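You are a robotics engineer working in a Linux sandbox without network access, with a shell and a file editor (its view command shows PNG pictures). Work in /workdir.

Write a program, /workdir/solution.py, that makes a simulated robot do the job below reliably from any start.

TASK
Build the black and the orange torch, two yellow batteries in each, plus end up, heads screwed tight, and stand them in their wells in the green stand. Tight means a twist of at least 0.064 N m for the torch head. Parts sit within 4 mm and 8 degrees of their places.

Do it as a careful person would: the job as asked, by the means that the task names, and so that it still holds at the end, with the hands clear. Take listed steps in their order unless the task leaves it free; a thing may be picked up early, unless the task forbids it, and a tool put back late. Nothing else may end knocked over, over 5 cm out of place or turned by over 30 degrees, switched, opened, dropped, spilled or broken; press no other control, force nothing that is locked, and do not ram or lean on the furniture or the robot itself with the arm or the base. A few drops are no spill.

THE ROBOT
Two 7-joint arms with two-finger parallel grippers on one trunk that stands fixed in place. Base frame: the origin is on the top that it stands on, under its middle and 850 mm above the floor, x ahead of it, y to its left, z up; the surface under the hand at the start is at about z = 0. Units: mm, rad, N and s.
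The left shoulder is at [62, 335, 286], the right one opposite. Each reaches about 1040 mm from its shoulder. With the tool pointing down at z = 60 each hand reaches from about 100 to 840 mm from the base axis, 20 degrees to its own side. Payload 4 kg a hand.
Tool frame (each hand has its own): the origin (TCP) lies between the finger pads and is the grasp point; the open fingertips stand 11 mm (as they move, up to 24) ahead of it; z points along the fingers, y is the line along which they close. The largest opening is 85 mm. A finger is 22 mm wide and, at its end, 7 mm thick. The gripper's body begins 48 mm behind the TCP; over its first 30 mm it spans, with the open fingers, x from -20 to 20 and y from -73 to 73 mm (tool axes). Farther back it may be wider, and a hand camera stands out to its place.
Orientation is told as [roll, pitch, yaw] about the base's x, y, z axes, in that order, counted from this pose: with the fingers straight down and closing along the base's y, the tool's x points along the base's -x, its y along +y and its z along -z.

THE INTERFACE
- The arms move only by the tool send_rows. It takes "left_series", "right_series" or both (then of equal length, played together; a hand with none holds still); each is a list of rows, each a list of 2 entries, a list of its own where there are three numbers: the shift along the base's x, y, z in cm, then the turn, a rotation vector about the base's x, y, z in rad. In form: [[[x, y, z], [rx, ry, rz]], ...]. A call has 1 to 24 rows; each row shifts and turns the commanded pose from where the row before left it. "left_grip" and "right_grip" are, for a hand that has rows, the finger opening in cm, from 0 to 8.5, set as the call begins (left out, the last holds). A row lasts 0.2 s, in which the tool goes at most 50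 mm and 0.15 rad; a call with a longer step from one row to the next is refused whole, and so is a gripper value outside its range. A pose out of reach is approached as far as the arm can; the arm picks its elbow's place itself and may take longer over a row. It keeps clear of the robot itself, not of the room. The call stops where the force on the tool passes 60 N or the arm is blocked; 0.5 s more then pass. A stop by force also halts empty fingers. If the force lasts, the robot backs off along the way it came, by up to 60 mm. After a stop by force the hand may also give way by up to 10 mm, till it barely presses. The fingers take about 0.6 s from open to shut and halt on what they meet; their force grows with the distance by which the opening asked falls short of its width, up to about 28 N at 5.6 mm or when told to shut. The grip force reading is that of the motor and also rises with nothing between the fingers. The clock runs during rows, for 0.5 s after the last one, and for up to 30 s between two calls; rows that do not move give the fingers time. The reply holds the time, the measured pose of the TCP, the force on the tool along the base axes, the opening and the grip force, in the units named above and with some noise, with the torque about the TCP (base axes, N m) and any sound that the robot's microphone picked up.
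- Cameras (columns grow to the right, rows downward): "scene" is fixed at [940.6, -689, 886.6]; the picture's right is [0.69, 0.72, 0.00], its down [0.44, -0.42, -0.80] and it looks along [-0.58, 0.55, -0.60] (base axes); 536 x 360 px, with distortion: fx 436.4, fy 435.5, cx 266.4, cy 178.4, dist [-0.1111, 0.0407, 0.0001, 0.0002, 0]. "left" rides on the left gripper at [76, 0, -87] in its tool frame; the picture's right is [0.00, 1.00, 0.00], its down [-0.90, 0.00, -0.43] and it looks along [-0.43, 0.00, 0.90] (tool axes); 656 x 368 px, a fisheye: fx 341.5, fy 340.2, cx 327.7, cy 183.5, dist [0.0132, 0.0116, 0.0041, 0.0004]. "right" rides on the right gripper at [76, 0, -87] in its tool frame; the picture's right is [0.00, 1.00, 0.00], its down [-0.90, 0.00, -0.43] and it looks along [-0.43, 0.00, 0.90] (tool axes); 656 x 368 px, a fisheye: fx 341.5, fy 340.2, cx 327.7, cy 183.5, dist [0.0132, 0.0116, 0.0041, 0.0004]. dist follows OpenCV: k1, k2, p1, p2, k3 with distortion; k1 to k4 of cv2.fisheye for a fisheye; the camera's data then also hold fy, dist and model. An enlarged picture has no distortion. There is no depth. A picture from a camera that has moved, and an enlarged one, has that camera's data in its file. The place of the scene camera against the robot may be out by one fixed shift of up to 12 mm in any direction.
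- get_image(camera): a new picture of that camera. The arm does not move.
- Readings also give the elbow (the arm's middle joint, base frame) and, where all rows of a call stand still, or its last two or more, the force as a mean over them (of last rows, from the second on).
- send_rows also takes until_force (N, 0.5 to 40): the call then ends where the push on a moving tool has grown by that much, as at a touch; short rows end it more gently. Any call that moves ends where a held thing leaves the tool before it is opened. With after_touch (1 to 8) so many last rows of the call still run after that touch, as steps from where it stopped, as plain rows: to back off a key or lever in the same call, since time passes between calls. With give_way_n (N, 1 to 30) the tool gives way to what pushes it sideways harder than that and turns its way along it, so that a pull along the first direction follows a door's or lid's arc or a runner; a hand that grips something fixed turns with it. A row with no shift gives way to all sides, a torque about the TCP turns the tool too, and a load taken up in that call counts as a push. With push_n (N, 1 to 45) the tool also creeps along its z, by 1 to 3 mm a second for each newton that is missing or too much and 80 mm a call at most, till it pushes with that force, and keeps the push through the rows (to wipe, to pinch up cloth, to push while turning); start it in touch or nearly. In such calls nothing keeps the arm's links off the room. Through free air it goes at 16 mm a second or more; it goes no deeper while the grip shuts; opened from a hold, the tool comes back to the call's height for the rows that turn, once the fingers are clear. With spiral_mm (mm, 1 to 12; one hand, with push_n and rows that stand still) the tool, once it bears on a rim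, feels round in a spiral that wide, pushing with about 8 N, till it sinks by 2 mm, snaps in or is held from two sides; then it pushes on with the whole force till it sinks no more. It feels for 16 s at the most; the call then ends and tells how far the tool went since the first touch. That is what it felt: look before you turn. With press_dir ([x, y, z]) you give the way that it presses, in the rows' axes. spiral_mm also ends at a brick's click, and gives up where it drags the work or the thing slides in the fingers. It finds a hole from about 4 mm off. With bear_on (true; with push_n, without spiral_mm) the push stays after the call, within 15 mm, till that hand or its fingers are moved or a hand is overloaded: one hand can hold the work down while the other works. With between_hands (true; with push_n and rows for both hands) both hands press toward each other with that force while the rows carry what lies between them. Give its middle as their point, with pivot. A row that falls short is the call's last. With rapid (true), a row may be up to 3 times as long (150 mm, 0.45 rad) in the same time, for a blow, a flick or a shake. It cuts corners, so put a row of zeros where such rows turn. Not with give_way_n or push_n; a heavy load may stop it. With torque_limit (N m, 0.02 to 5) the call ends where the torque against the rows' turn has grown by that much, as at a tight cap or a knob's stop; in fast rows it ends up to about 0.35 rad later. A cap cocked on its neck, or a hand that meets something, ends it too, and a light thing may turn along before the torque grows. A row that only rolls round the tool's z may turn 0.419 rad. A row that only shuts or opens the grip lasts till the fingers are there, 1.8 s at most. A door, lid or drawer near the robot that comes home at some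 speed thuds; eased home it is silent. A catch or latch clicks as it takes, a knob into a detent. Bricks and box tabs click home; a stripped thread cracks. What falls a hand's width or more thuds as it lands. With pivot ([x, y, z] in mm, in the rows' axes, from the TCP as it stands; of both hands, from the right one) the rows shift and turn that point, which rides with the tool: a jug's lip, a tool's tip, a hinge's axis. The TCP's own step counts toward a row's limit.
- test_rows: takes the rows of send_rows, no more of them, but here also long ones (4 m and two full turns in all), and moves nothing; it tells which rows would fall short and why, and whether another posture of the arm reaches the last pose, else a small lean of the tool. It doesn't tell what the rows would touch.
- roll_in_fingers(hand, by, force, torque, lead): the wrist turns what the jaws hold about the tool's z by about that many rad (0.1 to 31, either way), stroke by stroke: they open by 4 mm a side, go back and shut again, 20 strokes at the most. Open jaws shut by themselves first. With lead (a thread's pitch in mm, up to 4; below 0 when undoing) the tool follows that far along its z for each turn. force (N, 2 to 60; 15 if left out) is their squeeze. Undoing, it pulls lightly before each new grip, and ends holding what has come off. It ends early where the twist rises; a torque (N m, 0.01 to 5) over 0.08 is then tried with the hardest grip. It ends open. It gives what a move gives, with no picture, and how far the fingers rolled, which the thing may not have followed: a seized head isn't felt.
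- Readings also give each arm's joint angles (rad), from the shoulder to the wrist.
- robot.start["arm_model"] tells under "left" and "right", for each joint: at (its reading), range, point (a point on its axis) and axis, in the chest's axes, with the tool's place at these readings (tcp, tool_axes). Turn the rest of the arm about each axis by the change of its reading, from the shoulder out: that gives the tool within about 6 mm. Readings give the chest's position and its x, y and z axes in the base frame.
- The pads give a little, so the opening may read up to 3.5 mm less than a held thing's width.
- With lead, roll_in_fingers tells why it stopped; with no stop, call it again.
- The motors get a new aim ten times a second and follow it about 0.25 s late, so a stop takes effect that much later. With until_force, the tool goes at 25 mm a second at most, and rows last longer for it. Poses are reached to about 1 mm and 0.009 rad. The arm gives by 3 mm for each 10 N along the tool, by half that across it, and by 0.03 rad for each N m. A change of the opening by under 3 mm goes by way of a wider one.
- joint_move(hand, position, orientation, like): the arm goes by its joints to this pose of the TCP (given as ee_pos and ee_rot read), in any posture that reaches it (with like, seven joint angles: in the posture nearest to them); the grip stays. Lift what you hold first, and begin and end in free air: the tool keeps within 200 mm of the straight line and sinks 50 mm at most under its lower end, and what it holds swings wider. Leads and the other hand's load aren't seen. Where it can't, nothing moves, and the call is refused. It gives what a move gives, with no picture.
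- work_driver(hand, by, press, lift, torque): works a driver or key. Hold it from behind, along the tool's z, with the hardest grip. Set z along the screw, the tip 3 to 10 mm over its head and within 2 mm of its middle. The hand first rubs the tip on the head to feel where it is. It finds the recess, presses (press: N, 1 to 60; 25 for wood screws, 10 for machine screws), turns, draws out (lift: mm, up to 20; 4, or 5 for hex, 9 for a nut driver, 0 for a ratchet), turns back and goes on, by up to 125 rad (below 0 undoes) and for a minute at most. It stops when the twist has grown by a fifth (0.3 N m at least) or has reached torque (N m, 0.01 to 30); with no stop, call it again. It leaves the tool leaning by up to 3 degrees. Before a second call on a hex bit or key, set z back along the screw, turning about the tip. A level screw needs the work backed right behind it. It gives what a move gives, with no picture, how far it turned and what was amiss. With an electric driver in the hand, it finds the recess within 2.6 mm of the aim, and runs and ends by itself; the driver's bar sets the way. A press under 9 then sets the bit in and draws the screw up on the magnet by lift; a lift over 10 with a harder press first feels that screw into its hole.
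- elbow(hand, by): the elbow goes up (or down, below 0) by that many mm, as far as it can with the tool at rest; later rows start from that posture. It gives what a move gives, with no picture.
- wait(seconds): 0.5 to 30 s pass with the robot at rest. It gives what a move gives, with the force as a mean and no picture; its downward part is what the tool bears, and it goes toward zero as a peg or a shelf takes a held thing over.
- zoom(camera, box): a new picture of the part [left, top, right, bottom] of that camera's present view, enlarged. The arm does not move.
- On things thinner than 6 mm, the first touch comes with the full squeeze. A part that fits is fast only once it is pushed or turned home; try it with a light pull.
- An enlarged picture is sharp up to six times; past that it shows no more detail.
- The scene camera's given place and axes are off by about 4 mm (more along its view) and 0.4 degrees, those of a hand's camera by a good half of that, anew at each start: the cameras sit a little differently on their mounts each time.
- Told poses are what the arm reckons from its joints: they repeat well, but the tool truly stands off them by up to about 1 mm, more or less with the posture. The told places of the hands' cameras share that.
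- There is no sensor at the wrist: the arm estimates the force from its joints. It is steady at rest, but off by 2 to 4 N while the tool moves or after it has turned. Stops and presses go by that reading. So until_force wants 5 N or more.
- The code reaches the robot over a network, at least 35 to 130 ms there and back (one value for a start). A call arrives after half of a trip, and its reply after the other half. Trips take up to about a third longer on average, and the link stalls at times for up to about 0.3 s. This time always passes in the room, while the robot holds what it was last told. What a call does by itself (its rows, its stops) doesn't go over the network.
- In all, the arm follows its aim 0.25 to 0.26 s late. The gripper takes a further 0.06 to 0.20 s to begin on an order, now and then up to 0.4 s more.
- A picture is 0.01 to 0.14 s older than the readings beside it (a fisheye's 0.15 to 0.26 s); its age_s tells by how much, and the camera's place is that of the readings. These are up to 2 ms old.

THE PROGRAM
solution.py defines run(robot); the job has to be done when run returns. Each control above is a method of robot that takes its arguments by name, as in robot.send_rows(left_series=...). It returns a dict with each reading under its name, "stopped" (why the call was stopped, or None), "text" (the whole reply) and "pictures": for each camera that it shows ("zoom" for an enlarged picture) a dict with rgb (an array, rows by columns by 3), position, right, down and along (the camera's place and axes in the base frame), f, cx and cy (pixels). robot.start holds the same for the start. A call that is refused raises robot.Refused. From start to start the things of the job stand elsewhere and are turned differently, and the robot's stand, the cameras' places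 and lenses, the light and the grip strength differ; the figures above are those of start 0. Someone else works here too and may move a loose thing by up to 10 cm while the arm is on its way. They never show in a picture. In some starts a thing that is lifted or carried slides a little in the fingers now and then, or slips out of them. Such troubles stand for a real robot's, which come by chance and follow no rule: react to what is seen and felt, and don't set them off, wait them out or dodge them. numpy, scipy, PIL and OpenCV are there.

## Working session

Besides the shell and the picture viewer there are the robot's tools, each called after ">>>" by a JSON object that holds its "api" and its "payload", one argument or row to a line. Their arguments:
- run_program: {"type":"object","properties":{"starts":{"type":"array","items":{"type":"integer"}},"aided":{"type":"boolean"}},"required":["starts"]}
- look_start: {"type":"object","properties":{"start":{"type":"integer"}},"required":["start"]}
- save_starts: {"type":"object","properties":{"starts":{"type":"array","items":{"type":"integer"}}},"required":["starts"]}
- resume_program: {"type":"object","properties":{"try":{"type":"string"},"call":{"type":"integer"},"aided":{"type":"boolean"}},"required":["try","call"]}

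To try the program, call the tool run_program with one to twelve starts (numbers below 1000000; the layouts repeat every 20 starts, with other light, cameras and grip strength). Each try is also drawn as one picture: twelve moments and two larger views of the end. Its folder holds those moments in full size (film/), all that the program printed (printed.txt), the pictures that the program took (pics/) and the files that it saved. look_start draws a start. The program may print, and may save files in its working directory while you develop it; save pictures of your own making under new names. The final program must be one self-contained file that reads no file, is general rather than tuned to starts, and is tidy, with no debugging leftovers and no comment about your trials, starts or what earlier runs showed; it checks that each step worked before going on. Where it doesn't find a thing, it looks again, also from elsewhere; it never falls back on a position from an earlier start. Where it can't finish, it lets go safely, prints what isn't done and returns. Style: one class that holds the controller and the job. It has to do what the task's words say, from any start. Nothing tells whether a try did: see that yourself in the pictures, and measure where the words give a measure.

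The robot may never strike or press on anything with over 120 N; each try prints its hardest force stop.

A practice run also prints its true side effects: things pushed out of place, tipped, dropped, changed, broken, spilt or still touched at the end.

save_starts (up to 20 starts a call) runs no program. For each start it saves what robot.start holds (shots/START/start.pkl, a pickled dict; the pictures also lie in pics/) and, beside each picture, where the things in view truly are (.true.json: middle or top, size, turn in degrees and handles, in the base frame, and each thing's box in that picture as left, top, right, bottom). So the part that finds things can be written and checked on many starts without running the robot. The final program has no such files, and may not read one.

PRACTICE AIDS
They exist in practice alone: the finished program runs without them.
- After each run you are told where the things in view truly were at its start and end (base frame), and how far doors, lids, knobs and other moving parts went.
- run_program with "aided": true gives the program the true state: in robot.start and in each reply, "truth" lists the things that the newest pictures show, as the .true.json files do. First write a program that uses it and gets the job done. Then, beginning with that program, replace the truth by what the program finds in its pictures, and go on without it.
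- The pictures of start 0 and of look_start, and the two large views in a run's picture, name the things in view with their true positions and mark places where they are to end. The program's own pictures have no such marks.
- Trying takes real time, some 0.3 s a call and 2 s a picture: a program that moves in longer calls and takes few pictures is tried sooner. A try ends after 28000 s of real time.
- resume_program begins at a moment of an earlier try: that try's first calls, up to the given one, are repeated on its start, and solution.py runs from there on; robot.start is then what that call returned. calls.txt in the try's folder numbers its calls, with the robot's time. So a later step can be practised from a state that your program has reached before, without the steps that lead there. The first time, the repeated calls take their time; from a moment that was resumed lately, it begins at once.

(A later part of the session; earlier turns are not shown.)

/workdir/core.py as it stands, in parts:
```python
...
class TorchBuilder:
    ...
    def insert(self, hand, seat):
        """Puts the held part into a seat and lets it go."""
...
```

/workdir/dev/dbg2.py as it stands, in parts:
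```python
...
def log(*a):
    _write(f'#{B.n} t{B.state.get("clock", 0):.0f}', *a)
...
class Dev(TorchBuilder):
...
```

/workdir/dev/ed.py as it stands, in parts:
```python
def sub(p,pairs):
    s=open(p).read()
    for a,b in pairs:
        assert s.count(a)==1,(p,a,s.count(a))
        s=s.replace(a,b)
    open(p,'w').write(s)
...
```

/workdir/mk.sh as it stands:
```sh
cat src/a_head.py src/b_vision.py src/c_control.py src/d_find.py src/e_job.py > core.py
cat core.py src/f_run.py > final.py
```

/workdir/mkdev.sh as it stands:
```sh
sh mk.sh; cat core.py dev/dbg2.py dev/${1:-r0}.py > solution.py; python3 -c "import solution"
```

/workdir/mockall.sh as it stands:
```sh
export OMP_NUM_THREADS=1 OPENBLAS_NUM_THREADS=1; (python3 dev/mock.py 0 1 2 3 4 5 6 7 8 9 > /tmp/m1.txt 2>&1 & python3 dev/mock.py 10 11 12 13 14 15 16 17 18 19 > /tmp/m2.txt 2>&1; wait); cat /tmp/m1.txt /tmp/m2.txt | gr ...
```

```bash
cd /workdir && cat src/d_find.py
```

```text
    # Finding things

    def find_stand(self):
        """Finds the green stand and from it the bench's furniture. The hands keep high and near the robot."""
        for x in (290.0, 220.0, 150.0):
            for hand in HANDS:
                self.move(hand, self.position(hand) * [0, 1, 1] + [x, 0, 0])
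            for camera in ('right', 'left', 'scene'):
                wells = self.spot_wells(camera)
                if wells is not None:
                    return self.lay_out(*wells)
        raise Trouble('the green stand is not to be seen')

    def spot_wells(self, camera):
        """The middles of the orange and the black well, or None if this camera does not show them."""
        places, masks = colour_map(self.picture(camera), WELL_TOP)
        radius = 2 * np.hypot(*np.mgrid[-20:21, -20:21])
        ring, disc = (np.abs(radius - 23.5) < 4).astype(float), (radius < 40).astype(float)
        rings = (cv2.filter2D(masks['orange'].astype(float), -1, 2 * ring / ring.sum() - 2 * disc / disc.sum())
                 + cv2.filter2D(masks['green'].astype(float), -1, disc / disc.sum()))
        peak = np.unravel_index(np.argmax(rings), rings.shape)
        directions = around(UP, 90)
        cells = np.array(peak)[::-1] + np.linspace(15, 60, 30)[:, None, None] * directions[:, 1::-1]
        toward = directions[np.argmax(np.convolve(np.tile(sample(masks['green'].astype(np.float32), cells).sum(axis=0), 3),
                                                  np.hanning(15), 'same')[90:180])]
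        guesses = places[peak] + np.outer([0, WELL_SPACING], toward)
        view = self.close_up(camera, guesses, 50)
        orange, black = (fit_standing(view, OUTLINES[name], guess, UP, 20, doubt=4)
                         for name, guess in zip(('orange well', 'black well'), guesses))
        if min(orange.share, black.share) < 0.5 or abs(norm(black.top - orange.top) - WELL_SPACING) > 4:
            return None
        return orange.top, black.top

    def lay_out(self, orange, black):
        """Places the bench's furniture from its two wells."""
        origin, yaw = (orange + black) * [0.5, 0.5, 0], angle_about(UP, np.array([0.0, 1.0, 0.0]), black - orange)
        axes = turn(yaw * UP)
        boxes = FURNITURE + [0, 0, 0, 0, yaw, 0]
        boxes[:, :2] = origin[:2] + boxes[:, :2] @ axes[:2, :2].T
        self.boxes = np.vstack([MAST, boxes])
        self.wells = {colour: Seat(colour + ' well', top, UP, WELL_DEPTH, True)
                      for colour, top in (('orange', orange), ('black', black))}
        self.tube = Seat('tube', origin + axes @ TUBE_MOUTH, axes @ unit(TUBE_AXIS), 122 - FINGER_REACH - 4, False)
        self.nest = origin + axes @ NEST

    def calibrate(self, hand, name, top, axis):
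        """Works out how the hand's camera sits, from views all round an outline of known level.

        Returns the outline's fit and the views.
        """
        outline, views, tops = OUTLINES[name], [], []
        self.park(OTHER[hand])
        way = 1 if self.present_roll(hand) < 0 else -1
        for roll, height in ((-2.3, 120), (-1.9, 50), (-0.5, 50), (0.9, 50), (1.3, 120)):
            rises, rolls = (values.ravel() for values in np.meshgrid(np.arange(0.0, 100, 20), [0, -0.25, 0.25]))
            positions = top + np.outer(height + rises, axis)
            axes = self.rolled(hand, positions, 0 * positions - axis, way * roll + rolls)
            clear = self.room(hand, positions, axes, self.opening(hand)) > 12
            if clear.any():
                self.go(hand, positions, axes, np.where(clear, rises / 20 + 2 * np.abs(rolls), np.inf))
                view = self.close_up(hand, top, 36)
                found = fit_standing(view, outline, top, axis, 16, doubt=5)
                if found.share > 0.4:
                    views.append(view)
                    tops.append(top := found.top)
        found = fit_mount(views, tops, outline, axis) if len(views) >= 3 else None
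        if found is None or found.share < 0.5:
            raise Trouble(f'the {name} is not to be seen')
        self.camera[hand] = remounted(dict(self.camera[hand], tool=np.eye(3)), found.mount)
        return found, [remounted(view, found.mount) for view in views]

    def support(self, point):
        """The level of the bench, or of the furniture, under a point."""
        under = beyond_boxes(point, self.boxes)[:2].max(axis=0) < 0
        level = self.boxes[under, 5].max(initial=0)
        return level if level > 20 else 0.0

    def lookouts(self, near):
        """Yields cameras in turn, each from another place: first those that show a point, then all over the bench."""
        yield from (hand for hand in HANDS if hand not in self.parked)
        middle = self.wells['black'].top * [0, 0.5, 0]
        spots = [middle + [x, y, 0] for x in (170, 450) for y in (-60, 220)]
        looks = [(spot, 0 if spot[0] < 300 else 2) for spot in spots] + [(spot, side) for side in (1, 3) for spot in spots]
        if near is not None:
            looks = [(near * [1, 1, 0], side) for side in (2, 0, 1, 3)] + looks
        for spot, side in looks:
            bearings = side * np.pi / 2 + np.array([0, -0.4, 0.4])
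            directions = unit(np.column_stack([np.cos(bearings), np.sin(bearings), np.full(3, 1.7)]))
            try:
                yield self.vantage(spot, directions, 440)
            except Trouble:
                continue

    def search(self, wanted):
        """Looks from one place after another until the parts are found."""
        refused, near = [], wanted[0].near
        for camera in self.lookouts(near):
            view = self.picture(camera)
            places, masks = colour_map(view, 25.0)
            for colour in sorted({part.colour for part in wanted}):
                missing = [part for part in wanted if part.colour == colour]
                if colour == 'black' and near is not None and inside(view, project(view, near * [1, 1, 0])):
                    self.recognise(camera, near * [1, 1, 0] + 45 * UP, missing, 110)
                tries = 0
                for spot in self.patches(places, masks[colour], near, 420 if colour == 'black' else np.inf):
                    missing = [part for part in missing if part.top is None]
                    if not missing or tries == 8:
                        break
                    if not self.explained(view, spot, colour) and sum(norm(spot - other) < 20 for other in refused) < 2:
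                        tries += 1
                        if not self.recognise(camera, spot, missing, 16):
                            refused.append(spot)
            wanted = [part for part in wanted if part.top is None]
            if not wanted:
                return
        raise Missing('not to be found: ' + ', '.join(map(str, wanted)))

    @staticmethod
    def patches(places, mask, near, radius):
        """The middles of the patches in a mask that lie within a radius of near, the likeliest first."""
        cover = cv2.GaussianBlur(mask.astype(np.float32), (0, 0), 3.0)
        rank = np.where(cover > 0.45, cv2.GaussianBlur(cover, (0, 0), 3.0), -np.inf)
        if near is not None:
            away = norm(aside(places - near, UP))
            rank = np.where(away < radius, rank - away / 1500, -np.inf)
        for _ in range(150):
            peak = np.unravel_index(np.argmax(rank), rank.shape)
            if not np.isfinite(rank[peak]):
                return
            yield places[peak]
            rank[max(peak[0] - 13, 0):peak[0] + 14, max(peak[1] - 13, 0):peak[1] + 14] = -np.inf

    def explained(self, view, spot, colour):
        """Whether what shows at a spot is a known part, the furniture or the robot."""
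        rises = np.arange(0.0, 430, 6)
        sight = spot + np.outer((rises + 4 - spot[2]) / (view['eye'][2] - spot[2]), view['eye'] - spot)
        boxes = self.boxes[self.boxes[:, 5] > (20 if colour == 'black' else 38)]
        known = [spheres + [0, 0, 0, 5] for spheres in self.loose_spheres()]
        return (np.any(beyond_boxes(sight, boxes).max(axis=0) < 3) or hidden(view, spot[None])[0]
                or bool(known) and behind(view['eye'], sight[0], np.concatenate(known)))

    def recognise(self, camera, spot, candidates, span):
        """Looks closely at a spot and gives its place to the one of the candidate parts that is there, if any."""
        view = self.close_up(camera, spot, span + 0.7 * max(part.length for part in candidates) + 15)
        ray = (view['eye'] - spot) / (view['eye'] - spot)[2]
        kinds = {part.kind: part for part in candidates if part.top is None}.values()
        floors = sorted({0.0, 36.0 * (self.support(spot + 25 * ray) > 0 or span > 50)})
        others = [other.middle for other in self.parts if other.top is not None and not self.holder(other)]
        results = []
        for axes, enough in (([UP], 0.74), ([-UP], 0.8), (around(UP, 48), 1.0)):
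            for part in kinds:
                for floor in floors:
                    found = self.try_poses(view, part, spot, ray, floor, axes, span)
                    middle = found.top - found.axis * part.length / 2
                    if (found.share > 0.62 and abs(self.support(middle) - floor) < 5
                            and all(norm(other - middle) > 20 for other in others)
                            and sum(norm(place - middle) < 20 for place in part.missed) < 2):
                        results.append((found, part))
            if any(found.share > enough and found.count > 80 for found, _ in results):
                break
        if results:
            found, part = max(results, key=lambda result: result[0].score)
            part.top, part.axis, part.key = found.top, found.axis, None
        return bool(results)

    @staticmethod
    def try_poses(view, part, spot, ray, floor, axes, span):
        """The best fit of a part that rests on a floor, along one of these axes, where the ray through spot meets it."""
        outline, lying, guesses = OUTLINES[str(part)], len(axes) > 1, []
        level = floor + (min(part.radius, 19.0) if part.kind == 'torch' else part.radius) if lying else floor + part.length / 2
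        for axis in axes:
            smear = (axis - ray * axis[2]) * part.length / 2 + [1e-3, 0, 0]
            shifts = grid(unit(smear) * max(norm(smear), span), span * np.cross(UP, unit(smear)), step=2.2)
            guesses.append((spot + ray * (level - spot[2]) + axis * part.length / 2, axis, shifts))
        if lying and span > 50:
            guesses = guesses[::4]
        _, top, axis = match(view, outline, guesses, 2.2)
        if lying:
            return fit_lying(view, outline, top, axis, part.length, 5, 0.15)
        return fit_standing(view, outline, top, axis, 5, doubt=3)

    def examine(self, hand, part):
        """Measures a part anew from close by; it is lost if it is not about where it was.

        Where an end faces the camera, this also tells which end it is.
        """
        view = self.close_up(hand, [part.top] if part.sunk else [part.top, part.foot], part.radius + 18)
        sight = view['eye'] - part.middle
        end_shows = abs(sight @ part.axis) - part.length / 2 > 0.4 * norm(aside(sight, part.axis))
        fits = [fit_lying(view, part.outline, pose.top, pose.axis, part.length, 14, 0.25) if part.lying
                else replace(fit_standing(view, part.outline, pose.top, pose.axis, 7 if part.sunk else 16), axis=pose.axis)
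                for pose in ([part, part.reversed] if end_shows and not part.sunk else [part])]
        found = max(fits, key=lambda found: found.score)
        if found.share > 0.5:
            part.top, part.axis = found.top, found.axis
            part.key = find_tab(view, part) if part.kind == 'barrel' and not part.lying else None
        elif not (part.sunk and self.confirm(part)):
            part.missed.append(part.middle)
            part.lose()
            raise Trouble(f'the {part} is not where it was')

    def examine_end(self, part):
        """Examines a lying part from beyond one of its ends."""
        side = np.cross(UP, part.axis)
        directions = unit([end * part.axis + off * side + UP for end in (-1, 1) for off in (0, -0.4, 0.4)])
        self.examine(self.vantage(part.middle, directions, 170 + 0.8 * part.length), part)

    def confirm(self, part):
        """Looks, from up to three sides, whether a part that should sit in something does so."""
        directions = unit(part.axis + 0.45 * around(part.axis, 12))
        for _ in range(3):
            view = self.close_up(self.vantage(part.top, directions, 180), part.top, part.radius + 14)
            found = fit_standing(view, part.outline, part.top, part.axis, 7)
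            if found.share > 0.55 and norm(found.top - part.top) < 4.5:
                part.top = found.top
                return True
            directions = directions[angle(directions, view['eye'] - part.top) > 0.5]
        return False

    def sits(self, part, seat, depth):
        """Whether the part is seen to sit in a seat, that deep."""
        dropped_at = part.near if part.top is None else None
        part.top, part.axis, part.sunk = seat.top + (part.length - depth) * seat.axis, seat.axis, depth
        if not self.confirm(part):
            part.lose(dropped_at)
        return part.top is not None

    def count_batteries(self, barrel):
        """Looks down the bore: the higher the topmost battery's bright cap, the more of the bore it fills."""
        hand = self.vantage(barrel.top, barrel.axis[None], 170)
        view = self.close_up(hand, barrel.top, 26)
        found = fit_standing(view, barrel.outline, barrel.top, barrel.axis, 8)
        if found.share < 0.4:
            raise Trouble(f'the {barrel} is not to be seen')
        barrel.top = found.top
        directions, radii = around(barrel.axis, 48), np.arange(0.25, 14, 0.5)
        white = np.median(sample(view['rgb'], project(view, (barrel.top - 14 * barrel.axis + 19.5 * directions)[None]))[..., 1:])
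        bore = sample(view['rgb'], project(view, barrel.top + radii[:, None, None] * directions))[..., 1:].mean(axis=-1)
        filled = np.average(np.mean(bore > 0.55 * white, axis=1), weights=radii)
        return int(filled > 0.27) + int(filled > 0.66)

    def gauge(self, hand):
        """Measures how the part now sits in the hand. Returns whether that could be seen."""
        part, pivot, closing = self.load(hand), self.position(hand), self.axes(hand)[:, 1]
        view = self.close_up(hand, [part.top, part.foot], part.radius + 12)
        outline, side = OUTLINES[str(part)], np.cross(closing, part.axis)
        turns = np.array([0.03 * closing, 0.003 * side])
        found = fit([view], outline, part.top, part.axis, np.array([side, 0.2 * closing, 4 * part.axis]), turns,
                    reaches=(3.0, 1.5, 0.8, 0.5))
        if found.share < 0.7:
            shifts = grid(9 * side, 20 * part.axis, step=1.0)
            sag = angle_about(closing, part.axis, UP) * self.by_top(hand)
            pivoted = np.arange(min(sag, 0) - 0.45, max(sag, 0) + 0.45, 2 / part.length)
            guesses = [(pivot + rotation @ (part.top - pivot), rotation @ part.axis, shifts)
                       for rotation in turn(np.outer(pivoted, closing))]
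            _, top, axis = match(view, outline, guesses, 1.0)
            slid = fit([view], outline, top, axis, np.array([4 * side, 0.2 * closing, 4 * axis]), 2 * turns)
            found = slid if slid.share > found.share + 0.1 else found
        if found.share < 0.4:
            return False
        part.top, part.axis = found.top, found.axis
        key = find_tab(view, part) if part.kind == 'barrel' else None
        if key is not None:
            part.key = unit(key + part.key) if part.key is not None and angle(key, part.key) < 0.07 else key
        self.hold[hand] = part.gripped(pivot, self.axes(hand))
        return True
```

```bash
cd /workdir && cat src/e_job.py src/f_run.py
```

```text
    # Handling

    @staticmethod
    def grasp_poses(part, tilts):
        """Tool poses all round a part that grip it near its top, each with its tilt against the part's axis.

        With a tilt above zero the camera sees the part more from the side.
        """
        tilt, toward = np.repeat(tilts, 24)[:, None], np.tile(around(part.axis, 24), (len(tilts), 1))
        axes = frame(-part.axis * np.cos(tilt) - toward * np.sin(tilt), toward * np.cos(tilt) - part.axis * np.sin(tilt))
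        tip = fingertip(2 * part.radius)
        positions = part.top - (FINGER_REACH - tip * np.cos(tilt) - 11 * np.abs(np.sin(tilt))) * part.axis
        floor = max(part.middle[2] - (part.radius if part.lying else part.length / 2), 0)
        lowest = positions[:, 2] + tip * axes[:, 2, 2] - np.abs(axes[:, 2, :2]) @ [11, part.radius + 12]
        positions[:, 2] += np.maximum(floor + 2.5 - lowest, 0)
        fair = (axes[:, 2, 2] < -0.4) & (np.abs(axes[:, 2, 1]) < 0.28)
        return positions[fair], axes[fair], tilt[fair, 0]

    @staticmethod
    def takings(hold):
        """The axes, in the frame of the tool that holds a part, with which the other hand can take it by its top."""
        axes, holder = frame(-hold.axis, around(hold.axis, 4)), hand_spheres(hold.least_width)
        gaps = [sphere_gaps(placed(hand_spheres(2 * hold.radius + play), np.tile(hold.top + back * hold.axis, (4, 1)), axes), holder)
                for play, back in ((0, 0), (22, 0), (22, 30))]
        return axes[np.min(gaps, axis=0) > 2]

    def plan_grasp(self, part, seat, hands=HANDS, tilts=np.radians(np.arange(-90, 91, 15))):
        """The best grasp: if it may be, one by the top with which the hand can take the part straight to the seat.

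        From a grasp lower down the part passes to the other hand.
        """
        places = [(part, tilts), (part.reversed, tilts)]
        if part.lying and part.length > 100:
            places.append((replace(part.reversed, top=part.foot + 30 * part.axis), np.radians([-90, 90])))
        options = []
        for hand in hands:
            for place, angles in places:
                positions, axes, tilt = self.grasp_poses(place, angles)
                costs = np.minimum(np.abs(tilt) * 4, 5) + self.effort(hand, positions, axes)
                costs += 15 * np.abs(axes[:, 2, 1]) * part.lying + 3 * ((tilt < -0.4) | (tilt > 1.1)) * (place is part)
                for play in (20.0, 11.0, 6.0):
                    opening = 2 * part.radius + play
                    gaps = [self.room(hand, positions + rise * part.way_out, axes, opening, [part])
                            for rise in (0, 15, max(70, part.sunk + 35))]
                    total = costs + 40 / play + np.maximum(20 - np.minimum(gaps[1], gaps[2] - 10), 0) / 4
                    options += [(total[i], abs(tilt[i]), Grasp(hand, positions[i], axes[i], opening, place is part))
                                for i in np.flatnonzero(np.min(gaps, axis=0) > 0.5)]
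        axial = replace(part, top=np.zeros(3), axis=-UP, key=None)
        onward = {hand: self.seat_poses(OTHER[hand], axial, seat)[2].min() if seat else np.inf for hand in hands}
        least, best = np.inf, None
        for cost, tilt, grasp in sorted(options, key=lambda option: option[0]):
            if cost > least:
                break
            hold = part.gripped(grasp.position, grasp.axes)
            cost += 10 * sum(hand == grasp.hand and angle(axis, hold.axis) < 0.5 for hand, axis in part.vain_holds)
            if not grasp.direct:
                cost += 4 + min(onward[grasp.hand], 8) if len(self.takings(hold)) else np.inf
            elif seat:
                further = self.seat_poses(grasp.hand, hold, seat)[2].min()
                grasp.direct = bool(np.isfinite(further))
                cost += further if grasp.direct else 8 if tilt < 1.1 or part.length > 100 else np.inf
            if cost < least:
                least, best = cost, grasp
        if best is None:
            raise Trouble(f'no hand can grip the {part}')
        return best

    def seat_poses(self, hand, hold, seat):
        """Tool poses that bring the held part's foot to the mouth of a seat, and their costs (inf: it can't be)."""
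        keys = around(seat.axis, 24) if seat.key is None or hold.key is None else seat.key[None]
        positions, axes = hold.tool_poses(seat.top + hold.length * seat.axis, seat.axis, keys)
        opening = 2 * hold.radius + 16
        things = [part for part in self.parts if part.top is not None and norm(part.top - seat.top) < 10]
        gaps = [self.room(hand, positions - depth * seat.axis, axes, opening, things)
                for depth in (seat.depth - (14 if seat.outline else 3), -40)]
        costs = self.strain(hand, positions + 40 * seat.axis, axes) + np.maximum(30 - gaps[1], 0) / 10
        return positions, axes, np.where(np.min(gaps, axis=0) > 6, costs, np.inf)

    def approach(self, part, seat, **limits):
        """Sets the open fingers of a fitting hand about a part. Returns the hand."""
        if part.top is None:
            self.search([part])
        if part.lying:
            self.examine_end(part)
        try:
            grasp = self.plan_grasp(part, seat, **limits)
        except Trouble:
            if not part.sunk:
                part.missed.append(part.middle)
                part.lose()
            raise
        hand = grasp.hand
        self.park(OTHER[hand])
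        self.grip(hand, grasp.opening)
        self.hover(hand, grasp.position + 70 * part.way_out, grasp.axes, part.outline, part.top, part.axis)
        self.examine(hand, part)
        self.park(OTHER[hand])
        grasp = self.plan_grasp(part, seat, hands=[hand], **limits)
        above = grasp.position + (2 * part.radius + 8 if part.lying else FINGER_REACH + 9) * part.way_out
        self.grip(hand, grasp.opening)
        self.go(hand, above, grasp.axes)
        self.settle(hand, above, grasp.axes, part.way_out)
        for _ in range(2):
            if not self.line(hand, grasp.position, grasp.axes, step=4, until_force=7):
                return hand
        if norm(self.position(hand) - grasp.position) > 3:
            self.move(hand, above + 20 * part.way_out)
            raise Trouble(f'the {hand} hand met something beside the {part}')
        return hand

    def take(self, hand, part, pose):
        """Shuts the fingers on a part at this pose. Returns whether they hold it."""
        self.grip(hand, 0)
        if not part.least_width - 6 < self.opening(hand) < 2 * part.radius + 3:
            self.grip(hand, 2 * part.radius + 20)
            return False
        hold = pose.gripped(self.position(hand), self.axes(hand))
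        self.held[hand], self.hold[hand] = part, replace(hold, top=hold.top * [1, 0, 1], axis=unit(hold.axis * [1, 0, 1]))
        return True

    def pick(self, part, seat):
        hand = self.approach(part, seat)
        held = self.take(hand, part, part)
        self.taken_at[hand] = self.position(hand), self.axes(hand)
        self.shift(hand, (part.sunk + 35) * part.way_out, step=12)
        if not held:
            raise Trouble(f'the {hand} hand missed the {part}')
        if part.lying:
            self.gauge(hand)

    def meeting(self, giver):
        """Poses of both hands at which the part that one holds can pass to the other."""
        taker, hold = OTHER[giver], self.hold[giver]
        tops = np.array([[x, y, z] for x in (260.0, 320, 380) for y in (-70, 0, 70) for z in (190, 260, 330)])
        directions = unit([[x, SIDE[taker], z] for x in (-0.6, -0.3, 0, 0.3, 0.6) for z in (-0.5, 0, 0.5)])
        poses = [(*hold.tool_poses(top, axis, around(axis, 12)), np.tile(top, (12, 1)), np.tile(axis, (12, 1)))
                 for top in tops for axis in directions]
        takings = self.takings(hold)
        if not len(takings):
            raise Trouble(f'the {taker} hand has no room on the {hold}')
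        positions, axes, tops, directions = (np.concatenate(column * len(takings)) for column in zip(*poses))
        taking = axes @ np.repeat(takings, len(axes) // len(takings), axis=0)
        stops = [(giver, positions, axes), (giver, positions - 80 * axes[:, :, 2], axes), (taker, tops, taking),
                 (taker, tops + 90 * directions, taking)]
        ease = np.min([np.minimum(self.reach_margin(*stop), 100 * (ROLL_LIMIT - np.abs(self.roll(*stop))))
                       for stop in stops], axis=0)
        best = np.argsort(tops[:, 2] / 30 + 6 * angle(axes[:, :, 2], -UP) - np.minimum(ease, 35))[:200]
        gaps = np.min([self.room(hand, p[best], a[best], 65) for hand, p, a in stops], axis=0)
        if gaps.max() < 15:
            raise Trouble('the hands cannot meet')
        index = best[np.argmax(gaps >= min(30, gaps.max()))]
        return positions[index], axes[index], taking[index]

    def hand_over(self, giver):
        """Passes a part that is held by its foot to the other hand, which takes it by its top."""
        taker, part = OTHER[giver], self.held[giver]
        position, axes, taking = self.meeting(giver)
        self.park(taker)
        self.go(giver, position, axes)
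        self.grip(taker, 2 * part.radius + 22)
        pose = self.load(giver)
        self.go(taker, pose.top + 170 * pose.axis, taking)
        try:
            self.move(taker, pose.top + 65 * pose.axis, taking)
            self.check_hold(giver)
            fingers = placed(hand_spheres(self.opening(giver)), self.position(giver), self.axes(giver))
            view = dict(self.close_up(taker, pose.top, pose.radius + 22), cover=fingers)
            plane = square_to(pose.axis)
            top = match(view, pose.outline, [(pose.top, pose.axis, grid(*(16 * plane), step=1.2))], 1.2)[1]
            found = fit([view], pose.outline, top, pose.axis, np.vstack([20 * plane, 3 * pose.axis]), 0.06 * plane,
                        reaches=(2.5, 1.5, 0.8, 0.5))
            if found.share < 0.45:
                raise Trouble(f'the {part} does not show in the {giver} hand')
            pose.top, pose.axis = found.top, found.axis
            pose.key = find_tab(view, pose) if part.kind == 'barrel' else None
            taking = frame(-pose.axis, taking[:, 0])
            goal = pose.top - (FINGER_REACH - fingertip(2 * part.radius)) * pose.axis
            self.settle(taker, goal + 32 * pose.axis, taking, pose.axis)
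            self.line(taker, goal, taking, step=4, until_force=7)
            self.check_hold(giver)
            if norm(self.position(taker) - goal) > 4 or not self.take(taker, part, pose):
                raise Trouble(f'the {taker} hand missed the {part}')
        except Trouble:
            self.shift(taker, -110 * self.axes(taker)[:, 2])
            raise
        self.taken_at.pop(taker, None)
        self.release(giver, 22)
        self.shift(giver, -80 * self.axes(giver)[:, 2])
        self.park(giver)

    def depth(self, hand, seat):
        """How deep the foot of the held part is in a seat."""
        return (seat.top - self.load(hand).foot) @ seat.axis

    def lower(self, hand, seat, depth):
        """Lowers the held part gently along a seat's axis, until it is that deep or bears. Returns how deep it is."""
        reached = [self.depth(hand, seat)] * 2
        while self.line(hand, self.position(hand) - (depth - reached[-1]) * seat.axis, step=2, until_force=5):
            reached.append(self.depth(hand, seat))
            if reached[-1] > seat.depth - 2 or reached[-1] < reached[-3 if reached[-1] > 20 else -2] + 1.5:
                break
        return self.depth(hand, seat)

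    def feel_in(self, hand, seat):
        """Feels round on the rim of a seat, pushing lightly, until the held part sinks in."""
        self.call('send_rows', **{hand + '_series': [STILL] * 3}, push_n=4, spiral_mm=4, press_dir=(-seat.axis).tolist())
        self.check_hold(hand)

    def turn_in(self, hand, seat, goal):
        """Turns a barrel whose switch bears on the tube a little to either side, to find the slot. Returns its depth."""
        position, axes, pivot = self.position(hand) + 2.5 * seat.axis, self.axes(hand), self.load(hand).top
        for by in (0.05, -0.05, 0.1, -0.1):
            rotation = turn(by * seat.axis)
            self.move(hand, pivot + rotation @ (position - pivot), rotation @ axes)
            if self.lower(hand, seat, goal) > SWITCH_LEVEL + 5:
                break
        return self.depth(hand, seat)

    def align(self, hand, seat, height):
        """Sets the held part in line with a seat, its foot that high over the mouth."""
        hold = self.hold[hand]
        axes = swing(self.load(hand).axis, seat.axis) @ self.axes(hand)
        if seat.key is not None:
            axes = turn(seat.axis * angle_about(seat.axis, axes @ hold.key, seat.key)) @ axes
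        mouth = seat.top - axes @ hold.foot
        self.go(hand, mouth + 28 * seat.axis, axes)
        self.settle(hand, mouth + height * seat.axis, axes, seat.axis)

    def insert(self, hand, seat):
        """Puts the held part into a seat and lets it go."""
        part = self.held[hand]
        self.park(OTHER[hand])
        positions, axes, costs = self.seat_poses(hand, self.hold[hand], seat)
        best = np.argmin(costs + self.effort(hand, positions, axes))
        self.hover(hand, positions[best] + 38 * seat.axis, axes[best], OUTLINES[seat.outline], seat.top, seat.axis)
        if not self.gauge(hand) or (seat.key is not None and self.hold[hand].key is None):
            raise Trouble(f'it does not show how the {part} sits in the hand')
        view = dict(self.close_up(hand, seat.top, 36), cover=self.load(hand).spheres())
        found = fit_standing(view, OUTLINES[seat.outline], seat.top, seat.axis, 4.5)
        if found.share > 0.4:
            seat.top = found.top
        elif dot(unit(view['eye'] - seat.top), seat.axis) > 0.6 and found.count > 60:
            raise Trouble(f'the {seat.outline} is not where it was')
        self.align(hand, seat, 6)
        goal = seat.depth + 1.5 * seat.firm
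        depth = self.lower(hand, seat, goal)
        for _ in range(3):
            if seat.key is not None and abs(depth - SWITCH_LEVEL) < 5:
                depth = self.turn_in(hand, seat, goal)
            elif depth < seat.depth - (1 if seat.firm else 4):
                self.feel_in(hand, seat)
                depth = self.depth(hand, seat)
                if 3 < depth < seat.depth - 2:
                    depth = self.lower(hand, seat, goal)
        if depth < seat.depth - (2.8 if seat.firm else 8):
            self.shift(hand, (depth + 30) * seat.axis, step=12)
            raise Trouble(f'the {part} did not go into the {seat.outline}')
        self.release(hand)
        self.shift(hand, 45 * seat.axis, step=20)

    def set_down(self, hand, seat=None):
        """Stands the held part on a free spot of the bench from which a hand can take it straight to the seat."""
        part = self.held[hand]
        spots = grid([240, 0, 0], [0, 330, 0], step=30) + [330, 30, 0]
        probes = np.concatenate([spots, np.zeros((len(spots), 1))], axis=1)[:, None]
        free = np.minimum(box_gaps(probes, np.vstack([self.boxes, MOUNTS])), sphere_gaps(probes, np.concatenate(self.loose_spheres())))
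        away = norm(aside(spots - self.position(hand), UP))
        if seat:
            away += norm(aside(spots - seat.top, UP))
        for index in np.argsort(away / 8 - np.minimum(free, 75))[:80]:
            place = Seat(None, spots[index], UP, 0.0, True)
            positions, axes, costs = self.seat_poses(hand, self.hold[hand], place)
            standing = Part(part.colour, part.kind, place.top + part.length * UP)
            try:
                if free[index] > 40 and np.isfinite(costs).any() and (not seat or self.plan_grasp(standing, seat).direct):
                    break
            except Trouble:
                continue
        else:
            raise Trouble(f'there is no room to set the {part} down')
        self.park(OTHER[hand])
        self.go(hand, positions + 38 * UP, axes, costs + self.effort(hand, positions, axes))
        self.align(hand, place, 8 if self.gauge(hand) else 26)
        self.lower(hand, place, 4)
        standing = self.load(hand)
        part.top, part.axis, part.key, part.sunk = standing.foot * [1, 1, 0] + part.length * UP, UP, standing.key, 0.0
        self.release(hand, 20)
        self.shift(hand, 45 * UP, step=20)

    def put_down(self, hand, seat=None):
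        """Stands the held part on the bench or, if the hand can't, lays it back as it was picked up."""
        part = self.held[hand]
        try:
            if self.by_top(hand):
                return self.set_down(hand, seat)
        except Trouble as trouble:
            if not self.held[hand] or hand not in self.taken_at:
                raise
            print(trouble)
        part.vain_holds.append((hand, self.hold[hand].axis))
        position, axes = self.taken_at[hand]
        self.go(hand, position + (part.sunk + 35) * part.way_out, axes)
        self.line(hand, position, axes, step=3, until_force=7)
        self.release(hand, 10)
        self.shift(hand, 45 * part.way_out, step=20)

    def bring(self, part, seat, seated):
        """Takes a part to a seat, turning it over or regripping it as needed, until seated() sees it there."""
        tries, in_doubt = 0, False
        for _ in range(20):
            hand = self.holder(part)
            try:
                if hand is None and in_doubt:
                    in_doubt = False
                    if seated():
                        return
                elif hand is None:
                    tries = 0
                    self.pick(part, seat)
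                elif tries < 2 and not self.by_top(hand):
                    tries += 1
                    self.hand_over(hand)
                    tries = 0
                elif tries < 2 and np.isfinite(self.seat_poses(hand, self.hold[hand], seat)[2]).any():
                    tries, in_doubt = tries + 1, True
                    self.insert(hand, seat)
                else:
                    in_doubt = False
                    self.put_down(hand, seat)
            except Missing:
                raise
            except Trouble as trouble:
                print(trouble)
        raise Trouble(f'the {part} could not be put into the {seat.outline}')

    # The job

    def survey(self):
        """Finds the furniture and the parts, and works out how the cameras sit."""
        self.find_stand()
        loose = [Part('yellow', 'battery') for _ in range(4)] + [Part('orange', 'barrel'), Part('orange', 'head')]
        barrel = Part('black', 'barrel', self.tube.top + (122 - TUBE_DEPTH) * self.tube.axis, self.tube.axis, sunk=TUBE_DEPTH)
        self.parts = loose + [barrel, Part('black', 'head', self.nest, -UP)]
        self.search(loose)
        error = self.calibrate('right', 'orange well', self.wells['orange'].top, UP)[0].top - self.wells['orange'].top
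        for well in self.wells.values():
            well.top = well.top + error
        found, views = self.calibrate('left', 'black rim', barrel.top, barrel.axis)
        barrel.top, barrel.axis = found.top, found.axis
        tabs = [tab for tab in (find_tab(view, barrel) for view in views) if tab is not None]
        if not tabs:
            raise Trouble("the black barrel's switch is not to be seen")
        self.tube.top, self.tube.axis = found.top - (122 - TUBE_DEPTH) * found.axis, found.axis
        self.tube.key = across(np.median(tabs, axis=0), found.axis)

    def part(self, colour, kind):
        return next(part for part in self.parts if (part.colour, part.kind) == (colour, kind))

    def mount_barrel(self, colour):
        barrel = self.part(colour, 'barrel')
        if not barrel.sunk:
            self.bring(barrel, self.tube, lambda: self.sits(barrel, self.tube, TUBE_DEPTH))

    def load_batteries(self, colour):
        barrel = self.part(colour, 'barrel')
        for count in (1, 2):
            batteries = [part for part in self.parts if part.kind == 'battery']
            battery = min(batteries, key=lambda part: np.inf if part.top is None else norm(part.top - barrel.top))

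            def loaded():
                if self.count_batteries(barrel) == count:
                    return True
                battery.lose(battery.near if battery.top is None else barrel.top)
                return False

            self.bring(battery, Seat(colour + ' rim', barrel.top, barrel.axis, 50 - FINGER_REACH - 3, False), loaded)
            self.parts.remove(battery)

    def fit_head(self, colour):
        barrel, head = self.part(colour, 'barrel'), self.part(colour, 'head')
        rim = Seat(colour + ' rim', barrel.top, barrel.axis, 7.4, True)
        for _ in range(3):
            if not head.sunk:
                self.bring(head, rim, lambda: self.sits(head, rim, rim.depth))
            try:
                self.screw(head, rim)
            except Trouble as trouble:
                print(trouble)
                continue
            self.parts.remove(barrel)
            head.kind, head.top, head.sunk = 'torch', aside(head.top - rim.top, rim.axis) + rim.top + 20 * rim.axis, TUBE_DEPTH
            return
        raise Trouble(f'the {head} could not be screwed on')

    def screw(self, head, rim):
        """Turns the head until the twist rises after the thread's full turn, and tries that twist once more."""
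        hand = self.approach(head, None, tilts=np.zeros(1))
        self.grip(hand, 0)
        for _ in range(5 if self.opening(hand) > 2 * head.radius - 6 else 0):
            reply = self.call('roll_in_fingers', hand=hand, by=7.5, force=20, torque=TWIST, lead=2.6)
            rolled, rose = reply['fingers rolled'], 'twist' in str(reply['stopped'])
            head.turned += rolled
            if rose and head.turned > 4 and rolled < 0.3:
                self.shift(hand, 45 * head.axis, step=20)
                return
            if rose and head.turned <= 4:
                self.call('roll_in_fingers', hand=hand, by=-head.turned - 1, force=20, lead=-2.6)
                head.turned = 0.0
            if head.turned == 0 or not rose:
                self.grip(hand, 0)
                self.feel_in(hand, rim)
        self.grip(hand, 2 * head.radius + 20)
        self.shift(hand, 45 * head.axis, step=20)
        raise Trouble(f'the {head} does not screw tight')

    def stand(self, colour):
        torch, well = self.part(colour, 'torch'), self.wells[colour]
        self.bring(torch, well, lambda: self.sits(torch, well, well.depth))

    def withdraw(self):
        """Sets down what a hand still holds, and takes both hands clear."""
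        for hand in HANDS:
            try:
                if self.held[hand]:
                    self.put_down(hand)
            except Trouble as trouble:
                print(trouble)
        for hand in HANDS:
            try:
                self.park(hand)
            except Trouble as trouble:
                print(trouble)

    def work(self):
        steps = [('find the parts', self.survey, ())]
        for colour in ('black', 'orange'):
            steps += [(f'put the {colour} barrel in the tube', self.mount_barrel, (colour,)),
                      (f'load the {colour} barrel', self.load_batteries, (colour,)),
                      (f'screw on the {colour} head', self.fit_head, (colour,)),
                      (f'stand the {colour} torch in its well', self.stand, (colour,))]
        try:
            while steps:
                steps[0][1](*steps[0][2])
                steps.pop(0)
            print('Both torches are built and stand in their wells.')
        except Trouble as trouble:
            print(f'Stopped: {trouble}. Not done: ' + '; '.join(step[0] for step in steps) + '.')
        self.withdraw()


def run(robot):
    TorchBuilder(robot).work()
```

```bash
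cd /workdir && cat dev/dbg2.py dev/r0.py; cat lg.sh st.sh; cat dev/ed.py; sh mk.sh; time sh mockall.sh
```

```text
# ---- development only ----
import pickle, time as _time, traceback, os
np.set_printoptions(precision=2, suppress=True, linewidth=200)
B = None
class _P(pickle.Pickler):
    def persistent_id(self, o): return o.__name__ if o is Part or o is Seat else None
class _U(pickle.Unpickler):
    def persistent_load(self, n): return globals()[n]
_print = print; _LOG = []; _SAID = []
def _write(*a):
    if not _LOG: _LOG.append(open('log.txt', 'w'))
    _print(*a, file=_LOG[0], flush=True)
def print(*a):
    _write(*a); _SAID.append(f'#{B.n} ' + ' '.join(map(str, a))[:400])
def log(*a):
    _write(f'#{B.n} t{B.state.get("clock", 0):.0f}', *a)
def draw(view, outline, top, axis, im=None, col=(255, 0, 255)):
    im = view['rgb'].copy() if im is None else im
    for p in contour_in(view, outline, top, axis)[1]:
        cv2.circle(im, (int(p[0] * 16), int(p[1] * 16)), 16, col, -1, cv2.LINE_AA, 4)
    return im
_fit = fit; FITS = []
def fit(views, outline, top, axis, *a, **k):
    f = _fit(views, outline, top, axis, *a, **k)
    name = next(n for n, o in OUTLINES.items() if o is outline)
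    if not B.quiet or f.share > .45:
        log(f'      fit {name} top {f.top} axis {f.axis.round(3)} share {f.share:.2f} n {f.count}')
        B.k += 1; FITS.append((B.n, name, f.top, f.axis, f.share, len(views)))
        im = draw(views[0], outline, f.top, f.axis)
        cv2.putText(im, f'{B.n} {name} {f.share:.2f}', (5, 25), 0, .8, (255, 0, 0), 2)
        cv2.imwrite(f'f{B.n:03d}_{B.k:03d}.jpg', im[..., ::-1])
    return f
class Dev(TorchBuilder):
    n = 0; k = 0; quiet = False; verbose = True; nest_level = 0
    def call(self, control, **a):
        self.n += 1
        try:
            r = super().call(control, **a)
        except Trouble as t:
            log('REFUSED', control, t); raise
        l = self.state
        if 'truth' in r and control in ('zoom', 'get_image'):
            self.truths[self.n] = r['truth']
        if control not in ('zoom', 'get_image'):
            for h in [h for h in HANDS if h + '_series' in a or a.get('hand') == h] or HANDS:
                log(f"        {control[:4]} {h[0]} n{len(a.get(h+'_series',[]))} p{l[h+'_ee_pos']} F{l[h+'_wrist_force']} w{l[h+'_grip_width']} g{l[h+'_grasp_force']} e{norm(self.posture(h,self.position(h),self.axes(h)[:,2])[0]-l[h+'_elbow']):.0f} q{np.round(l[h+'_joint angles'],1).tolist() if len(a.get(h+'_series',[0]*9))>3 else ''}",
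                    {k: v for k, v in a.items() if 'series' not in k and k not in ('hand', 'press_dir', 'position', 'orientation', 'like')} or '', ('STOP ' + l['stopped']) if l['stopped'] else '')
            ex = [x for x in r['text'].split('\n') if not x.startswith(('clock', 'left_', 'right_', 'chest', 'left joints allow', 'right joints allow', 'stopped'))]
            ex = [x for x in ex if not x.startswith('hardest')]
            if ex: log('        >>', ex)
            if any('leant' in x or 'struck' in x for x in ex): print(ex)
        return r
    def make_view(self, camera, picture):
        v = super().make_view(camera, picture)
        self.views[self.n] = {k: x for k, x in v.items() if k not in ('planes', 'rgb')}
        if self.n: cv2.imwrite(f'v{self.n:03d}.png', v['rgb'][..., ::-1])
        return v
    def recognise(self, *a):
        self.quiet = True
        try: return super().recognise(*a)
        finally: self.quiet = False
    def snap(self, tag):
        d = {k: v for k, v in self.__dict__.items() if k not in ('robot', 'views', 'truths')}
        d['state'] = {k: v for k, v in d['state'].items() if k != 'pictures'}
        d['camera'] = {c: {k: x for k, x in v.items() if k != 'planes'} for c, v in d['camera'].items()}
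        with open(f's{self.n:03d}_{tag}.pkl', 'wb') as f: _P(f).dump(d)
def _short(x):
    if isinstance(x, Part): return f'<{x} {x.top} {x.axis}>'
    if isinstance(x, Seat): return f'<seat {x.outline} {x.top}>'
    if isinstance(x, Grasp): return f'<grasp {x.hand} {x.position} z{x.axes[:,2]} x{x.axes[:,0]} o{x.opening} {x.direct}>'
    if isinstance(x, Fit): return f'<fit {x.top} {x.axis.round(3)} {x.share:.2f} m{x.mount.round(4)}>'
    if isinstance(x, (list, tuple)): return '[' + ' '.join(map(_short, x[:8])) + ']'
    if isinstance(x, dict) or callable(x): return '.'
    if isinstance(x, np.ndarray): return str(x) if x.size < 4 else '..'
    return f'{x:.2f}' if isinstance(x, float) else str(x)
def _wrap(name, snap=False):
    inner = getattr(Dev, name)
    def f(self, *a, **k):
        if snap: self.snap(name)
        log(' ' * self.nest_level + name, *map(_short, a)); self.nest_level += 1
        try:
            r = inner(self, *a, **k)
            if r is not None: log(' ' * self.nest_level + '=', _short(r))
            if name == 'gauge': log(' ' * self.nest_level + 'hold', _short(self.hold[a[0]]), self.hold[a[0]].key)
            if name == 'examine': log(' ' * self.nest_level + 'key', a[1].key)
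            if name == 'calibrate': log('camera', self.camera[a[0]]['eye'])
            return r
        finally: self.nest_level -= 1
    setattr(Dev, name, f)
for _n in ('mount_barrel', 'load_batteries', 'fit_head', 'stand', 'bring'): _wrap(_n, True)
for _n in ('spot_wells calibrate search recognise examine confirm sits count_batteries gauge plan_grasp take pick hand_over lower '
           'feel_in insert set_down screw withdraw').split(): _wrap(_n)
def begin(robot, snap=None):
    global B
    Dev.views = {}; Dev.truths = {}
    if snap:
        B = Dev.__new__(Dev); B.__dict__.update(_U(open(snap, 'rb')).load()); B.robot = robot; B.nest_level = 0
        B.state = {**B.state, **robot.start}
    else:
        B = Dev(robot)
    return B
def finish():
    pickle.dump((B.views, B.truths, FITS), open('views.pkl', 'wb'))
    log('END cpu', round(_time.process_time()))
    _print('\n'.join(x[:90] if len(_SAID) > 4 and 'Traceback' not in x else x for x in (_SAID if len(_SAID) < 9 else _SAID[:5] + _SAID[-3:])))
def run(robot):
    b = begin(robot)
    try:
        b.work()
    except Exception:
        print(traceback.format_exc())
    finish()
# lg.sh run [from] [to] : log without motion lines
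f=$(ls -d runs/$1*)/log.txt
[ -f $f ] || f=$(dirname $f)/printed.txt
awk -v a=${2:-0} -v b=${3:-99999} '{ if (substr($1,1,1)=="#") n=substr($1,2)+0; if (n>=a && n<=b) print }' $f
# st.sh run [from] [to]: step lines only
sh lg.sh $1 $2 $3 | grep -v '^#[0-9]* t[0-9]*         ' | cut -c1-170
def sub(p,pairs):
    s=open(p).read()
    for a,b in pairs:
        assert s.count(a)==1,(p,a,s.count(a))
        s=s.replace(a,b)
    open(p,'w').write(s)
def cut(p,a,b,new):
    s=open(p).read(); i=s.index(a); j=s.index(b,i); open(p,'w').write(s[:i]+new+s[j:])
      1 0 (0, 0) sim 425 calls 196 cpu 4 10 ybat:l-0 ybat:l15 bhea:l-165 bhea:r-0 btor:r15 obar:r15 ybat:r15 ybat:l-0 ohea:l-0 otor:l-15
      1 1 (50, -100) sim 418 calls 193 cpu 3 10 ybat:l15 ybat:l-0 bhea:l-165 bhea:r-0 btor:r-0 obar:r-0 ybat:r15 ybat:l-0 ohea:l-0 otor:r-0
      1 2 (50, -150) sim 421 calls 194 cpu 4 10 ybat:l-0 ybat:l-0 bhea:l-165 bhea:r0 btor:r-0 obar:r-0 ybat:r15 ybat:l-15 ohea:l-0 otor:r-0
      1 3 (0, 0) sim 405 calls 186 cpu 3 10 ybat:l15 ybat:l15 bhea:l-165 bhea:r-0 btor:r15 obar:r-15 ybat:r15 ybat:r30 ohea:r15 otor:r15
      1 4 (50, -50) sim 406 calls 187 cpu 3 10 ybat:l15 ybat:l-0 bhea:l-165 bhea:r0 btor:r15 obar:r15 ybat:r15 ybat:r15 ohea:r15 otor:r-15
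      1 5 (0, 0) sim 414 calls 190 cpu 4 10 ybat:l15 ybat:l-0 bhea:l-165 bhea:r0 btor:r15 obar:l-0 ybat:l-0 ybat:l15 ohea:l15 otor:l-15
      1 6 (0, 0) sim 410 calls 189 cpu 3 10 ybat:l-0 ybat:l-0 bhea:l-165 bhea:r0 btor:r15 obar:r-15 ybat:r15 ybat:r30 ohea:r15 otor:r15
      1 7 (50, -100) sim 398 calls 185 cpu 3 10 ybat:l15 ybat:l-0 bhea:l-165 bhea:r0 btor:r0 obar:r45 ybat:r15 ybat:r15 ohea:r15 otor:r-0
      1 8 (0, 0) sim 419 calls 194 cpu 4 10 ybat:r-15 ybat:r-15 bhea:r-165 bhea:l0 btor:l-0 obar:l-0 ybat:r30 ybat:r15 ohea:l-0 otor:l-15
      1 9 (0, 100) sim 418 calls 192 cpu 4 10 ybat:l15 ybat:l15 bhea:r-165 bhea:l0 btor:l-0 obar:l-0 ybat:l30 ybat:l-0 ohea:l15 otor:l-0
      1 10 (50, 50) sim 421 calls 193 cpu 4 10 ybat:l15 ybat:r15 bhea:r-165 bhea:l0 btor:l0 obar:l-0 ybat:l15 ybat:l-0 ohea:l-0 otor:l15
      1 11 (0, 0) sim 418 calls 193 cpu 3 10 ybat:l15 ybat:l15 bhea:l-165 bhea:r0 btor:r15 obar:r15 ybat:l-0 ybat:l-0 ohea:l-0 otor:l-15
      1 12 (50, -50) sim 428 calls 195 cpu 4 10 ybat:l-0 ybat:l15 bhea:l-165 bhea:r0 btor:r15 obar:r15 ybat:r15 ybat:l-0 ohea:l-0 otor:l30
      1 13 (50, -50) sim 423 calls 195 cpu 4 10 ybat:l15 ybat:l-0 bhea:l-165 bhea:r-0 btor:r15 obar:r-15 ybat:l-0 ybat:l-0 ohea:l-0 otor:l30
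      1 14 (0, -50) sim 407 calls 188 cpu 4 10 ybat:l15 ybat:l-0 bhea:l-165 bhea:r0 btor:r-0 obar:r-15 ybat:l-0 ybat:l-0 ohea:l-0 otor:l-15
      1 15 (50, 0) sim 401 calls 186 cpu 4 10 ybat:l-0 ybat:l-0 bhea:r-165 bhea:l-0 btor:l0 obar:l-0 ybat:l-0 ybat:l15 ohea:l-0 otor:l-15
      1 16 (50, -100) sim 422 calls 194 cpu 4 10 ybat:l-0 ybat:l-0 bhea:l-165 bhea:r-0 btor:r0 obar:r15 ybat:r15 ybat:l-0 ohea:l-0 otor:r-0
      1 17 (50, -100) sim 410 calls 188 cpu 4 10 ybat:l15 ybat:l15 bhea:l-165 bhea:r0 btor:r0 obar:r-0 ybat:r15 ybat:r15 ohea:l-0 otor:r-0
      1 18 (50, -50) sim 415 calls 192 cpu 4 10 ybat:l-0 ybat:l-0 bhea:l-165 bhea:r0 btor:r15 obar:r-15 ybat:r15 ybat:l-0 ohea:l-0 otor:l30
      1 19 (0, 0) sim 410 calls 188 cpu 3 10 ybat:l-0 ybat:l-0 bhea:l-165 bhea:r-0 btor:r15 obar:r30 ybat:r15 ybat:r30 ohea:r15 otor:r15
real	0m37.852s
user	1m10.864s
sys	0m2.072s
```

```bash
cd /workdir && python3 - <<'E'
import sys; sys.path.insert(0,'dev')
from ed import sub
sub('dev/dbg2.py',[("'feel_in insert set_down screw withdraw')","'feel_in insert set_down screw withdraw examine_end turn_in put_down')"),
("def begin(robot","""_wr = Dev.winding_route
def _winding(self, *a):
    r = _wr(self, *a); log(' ' * self.nest_level + 'winding_route', a[0], a[1], None if r is None else len(r[0])); return r
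Dev.winding_route = _winding
def begin(robot""")])
E
sh mkdev.sh && rm -rf src_bak3 && cp -r src src_bak3 && echo ok
```

```text
ok
```

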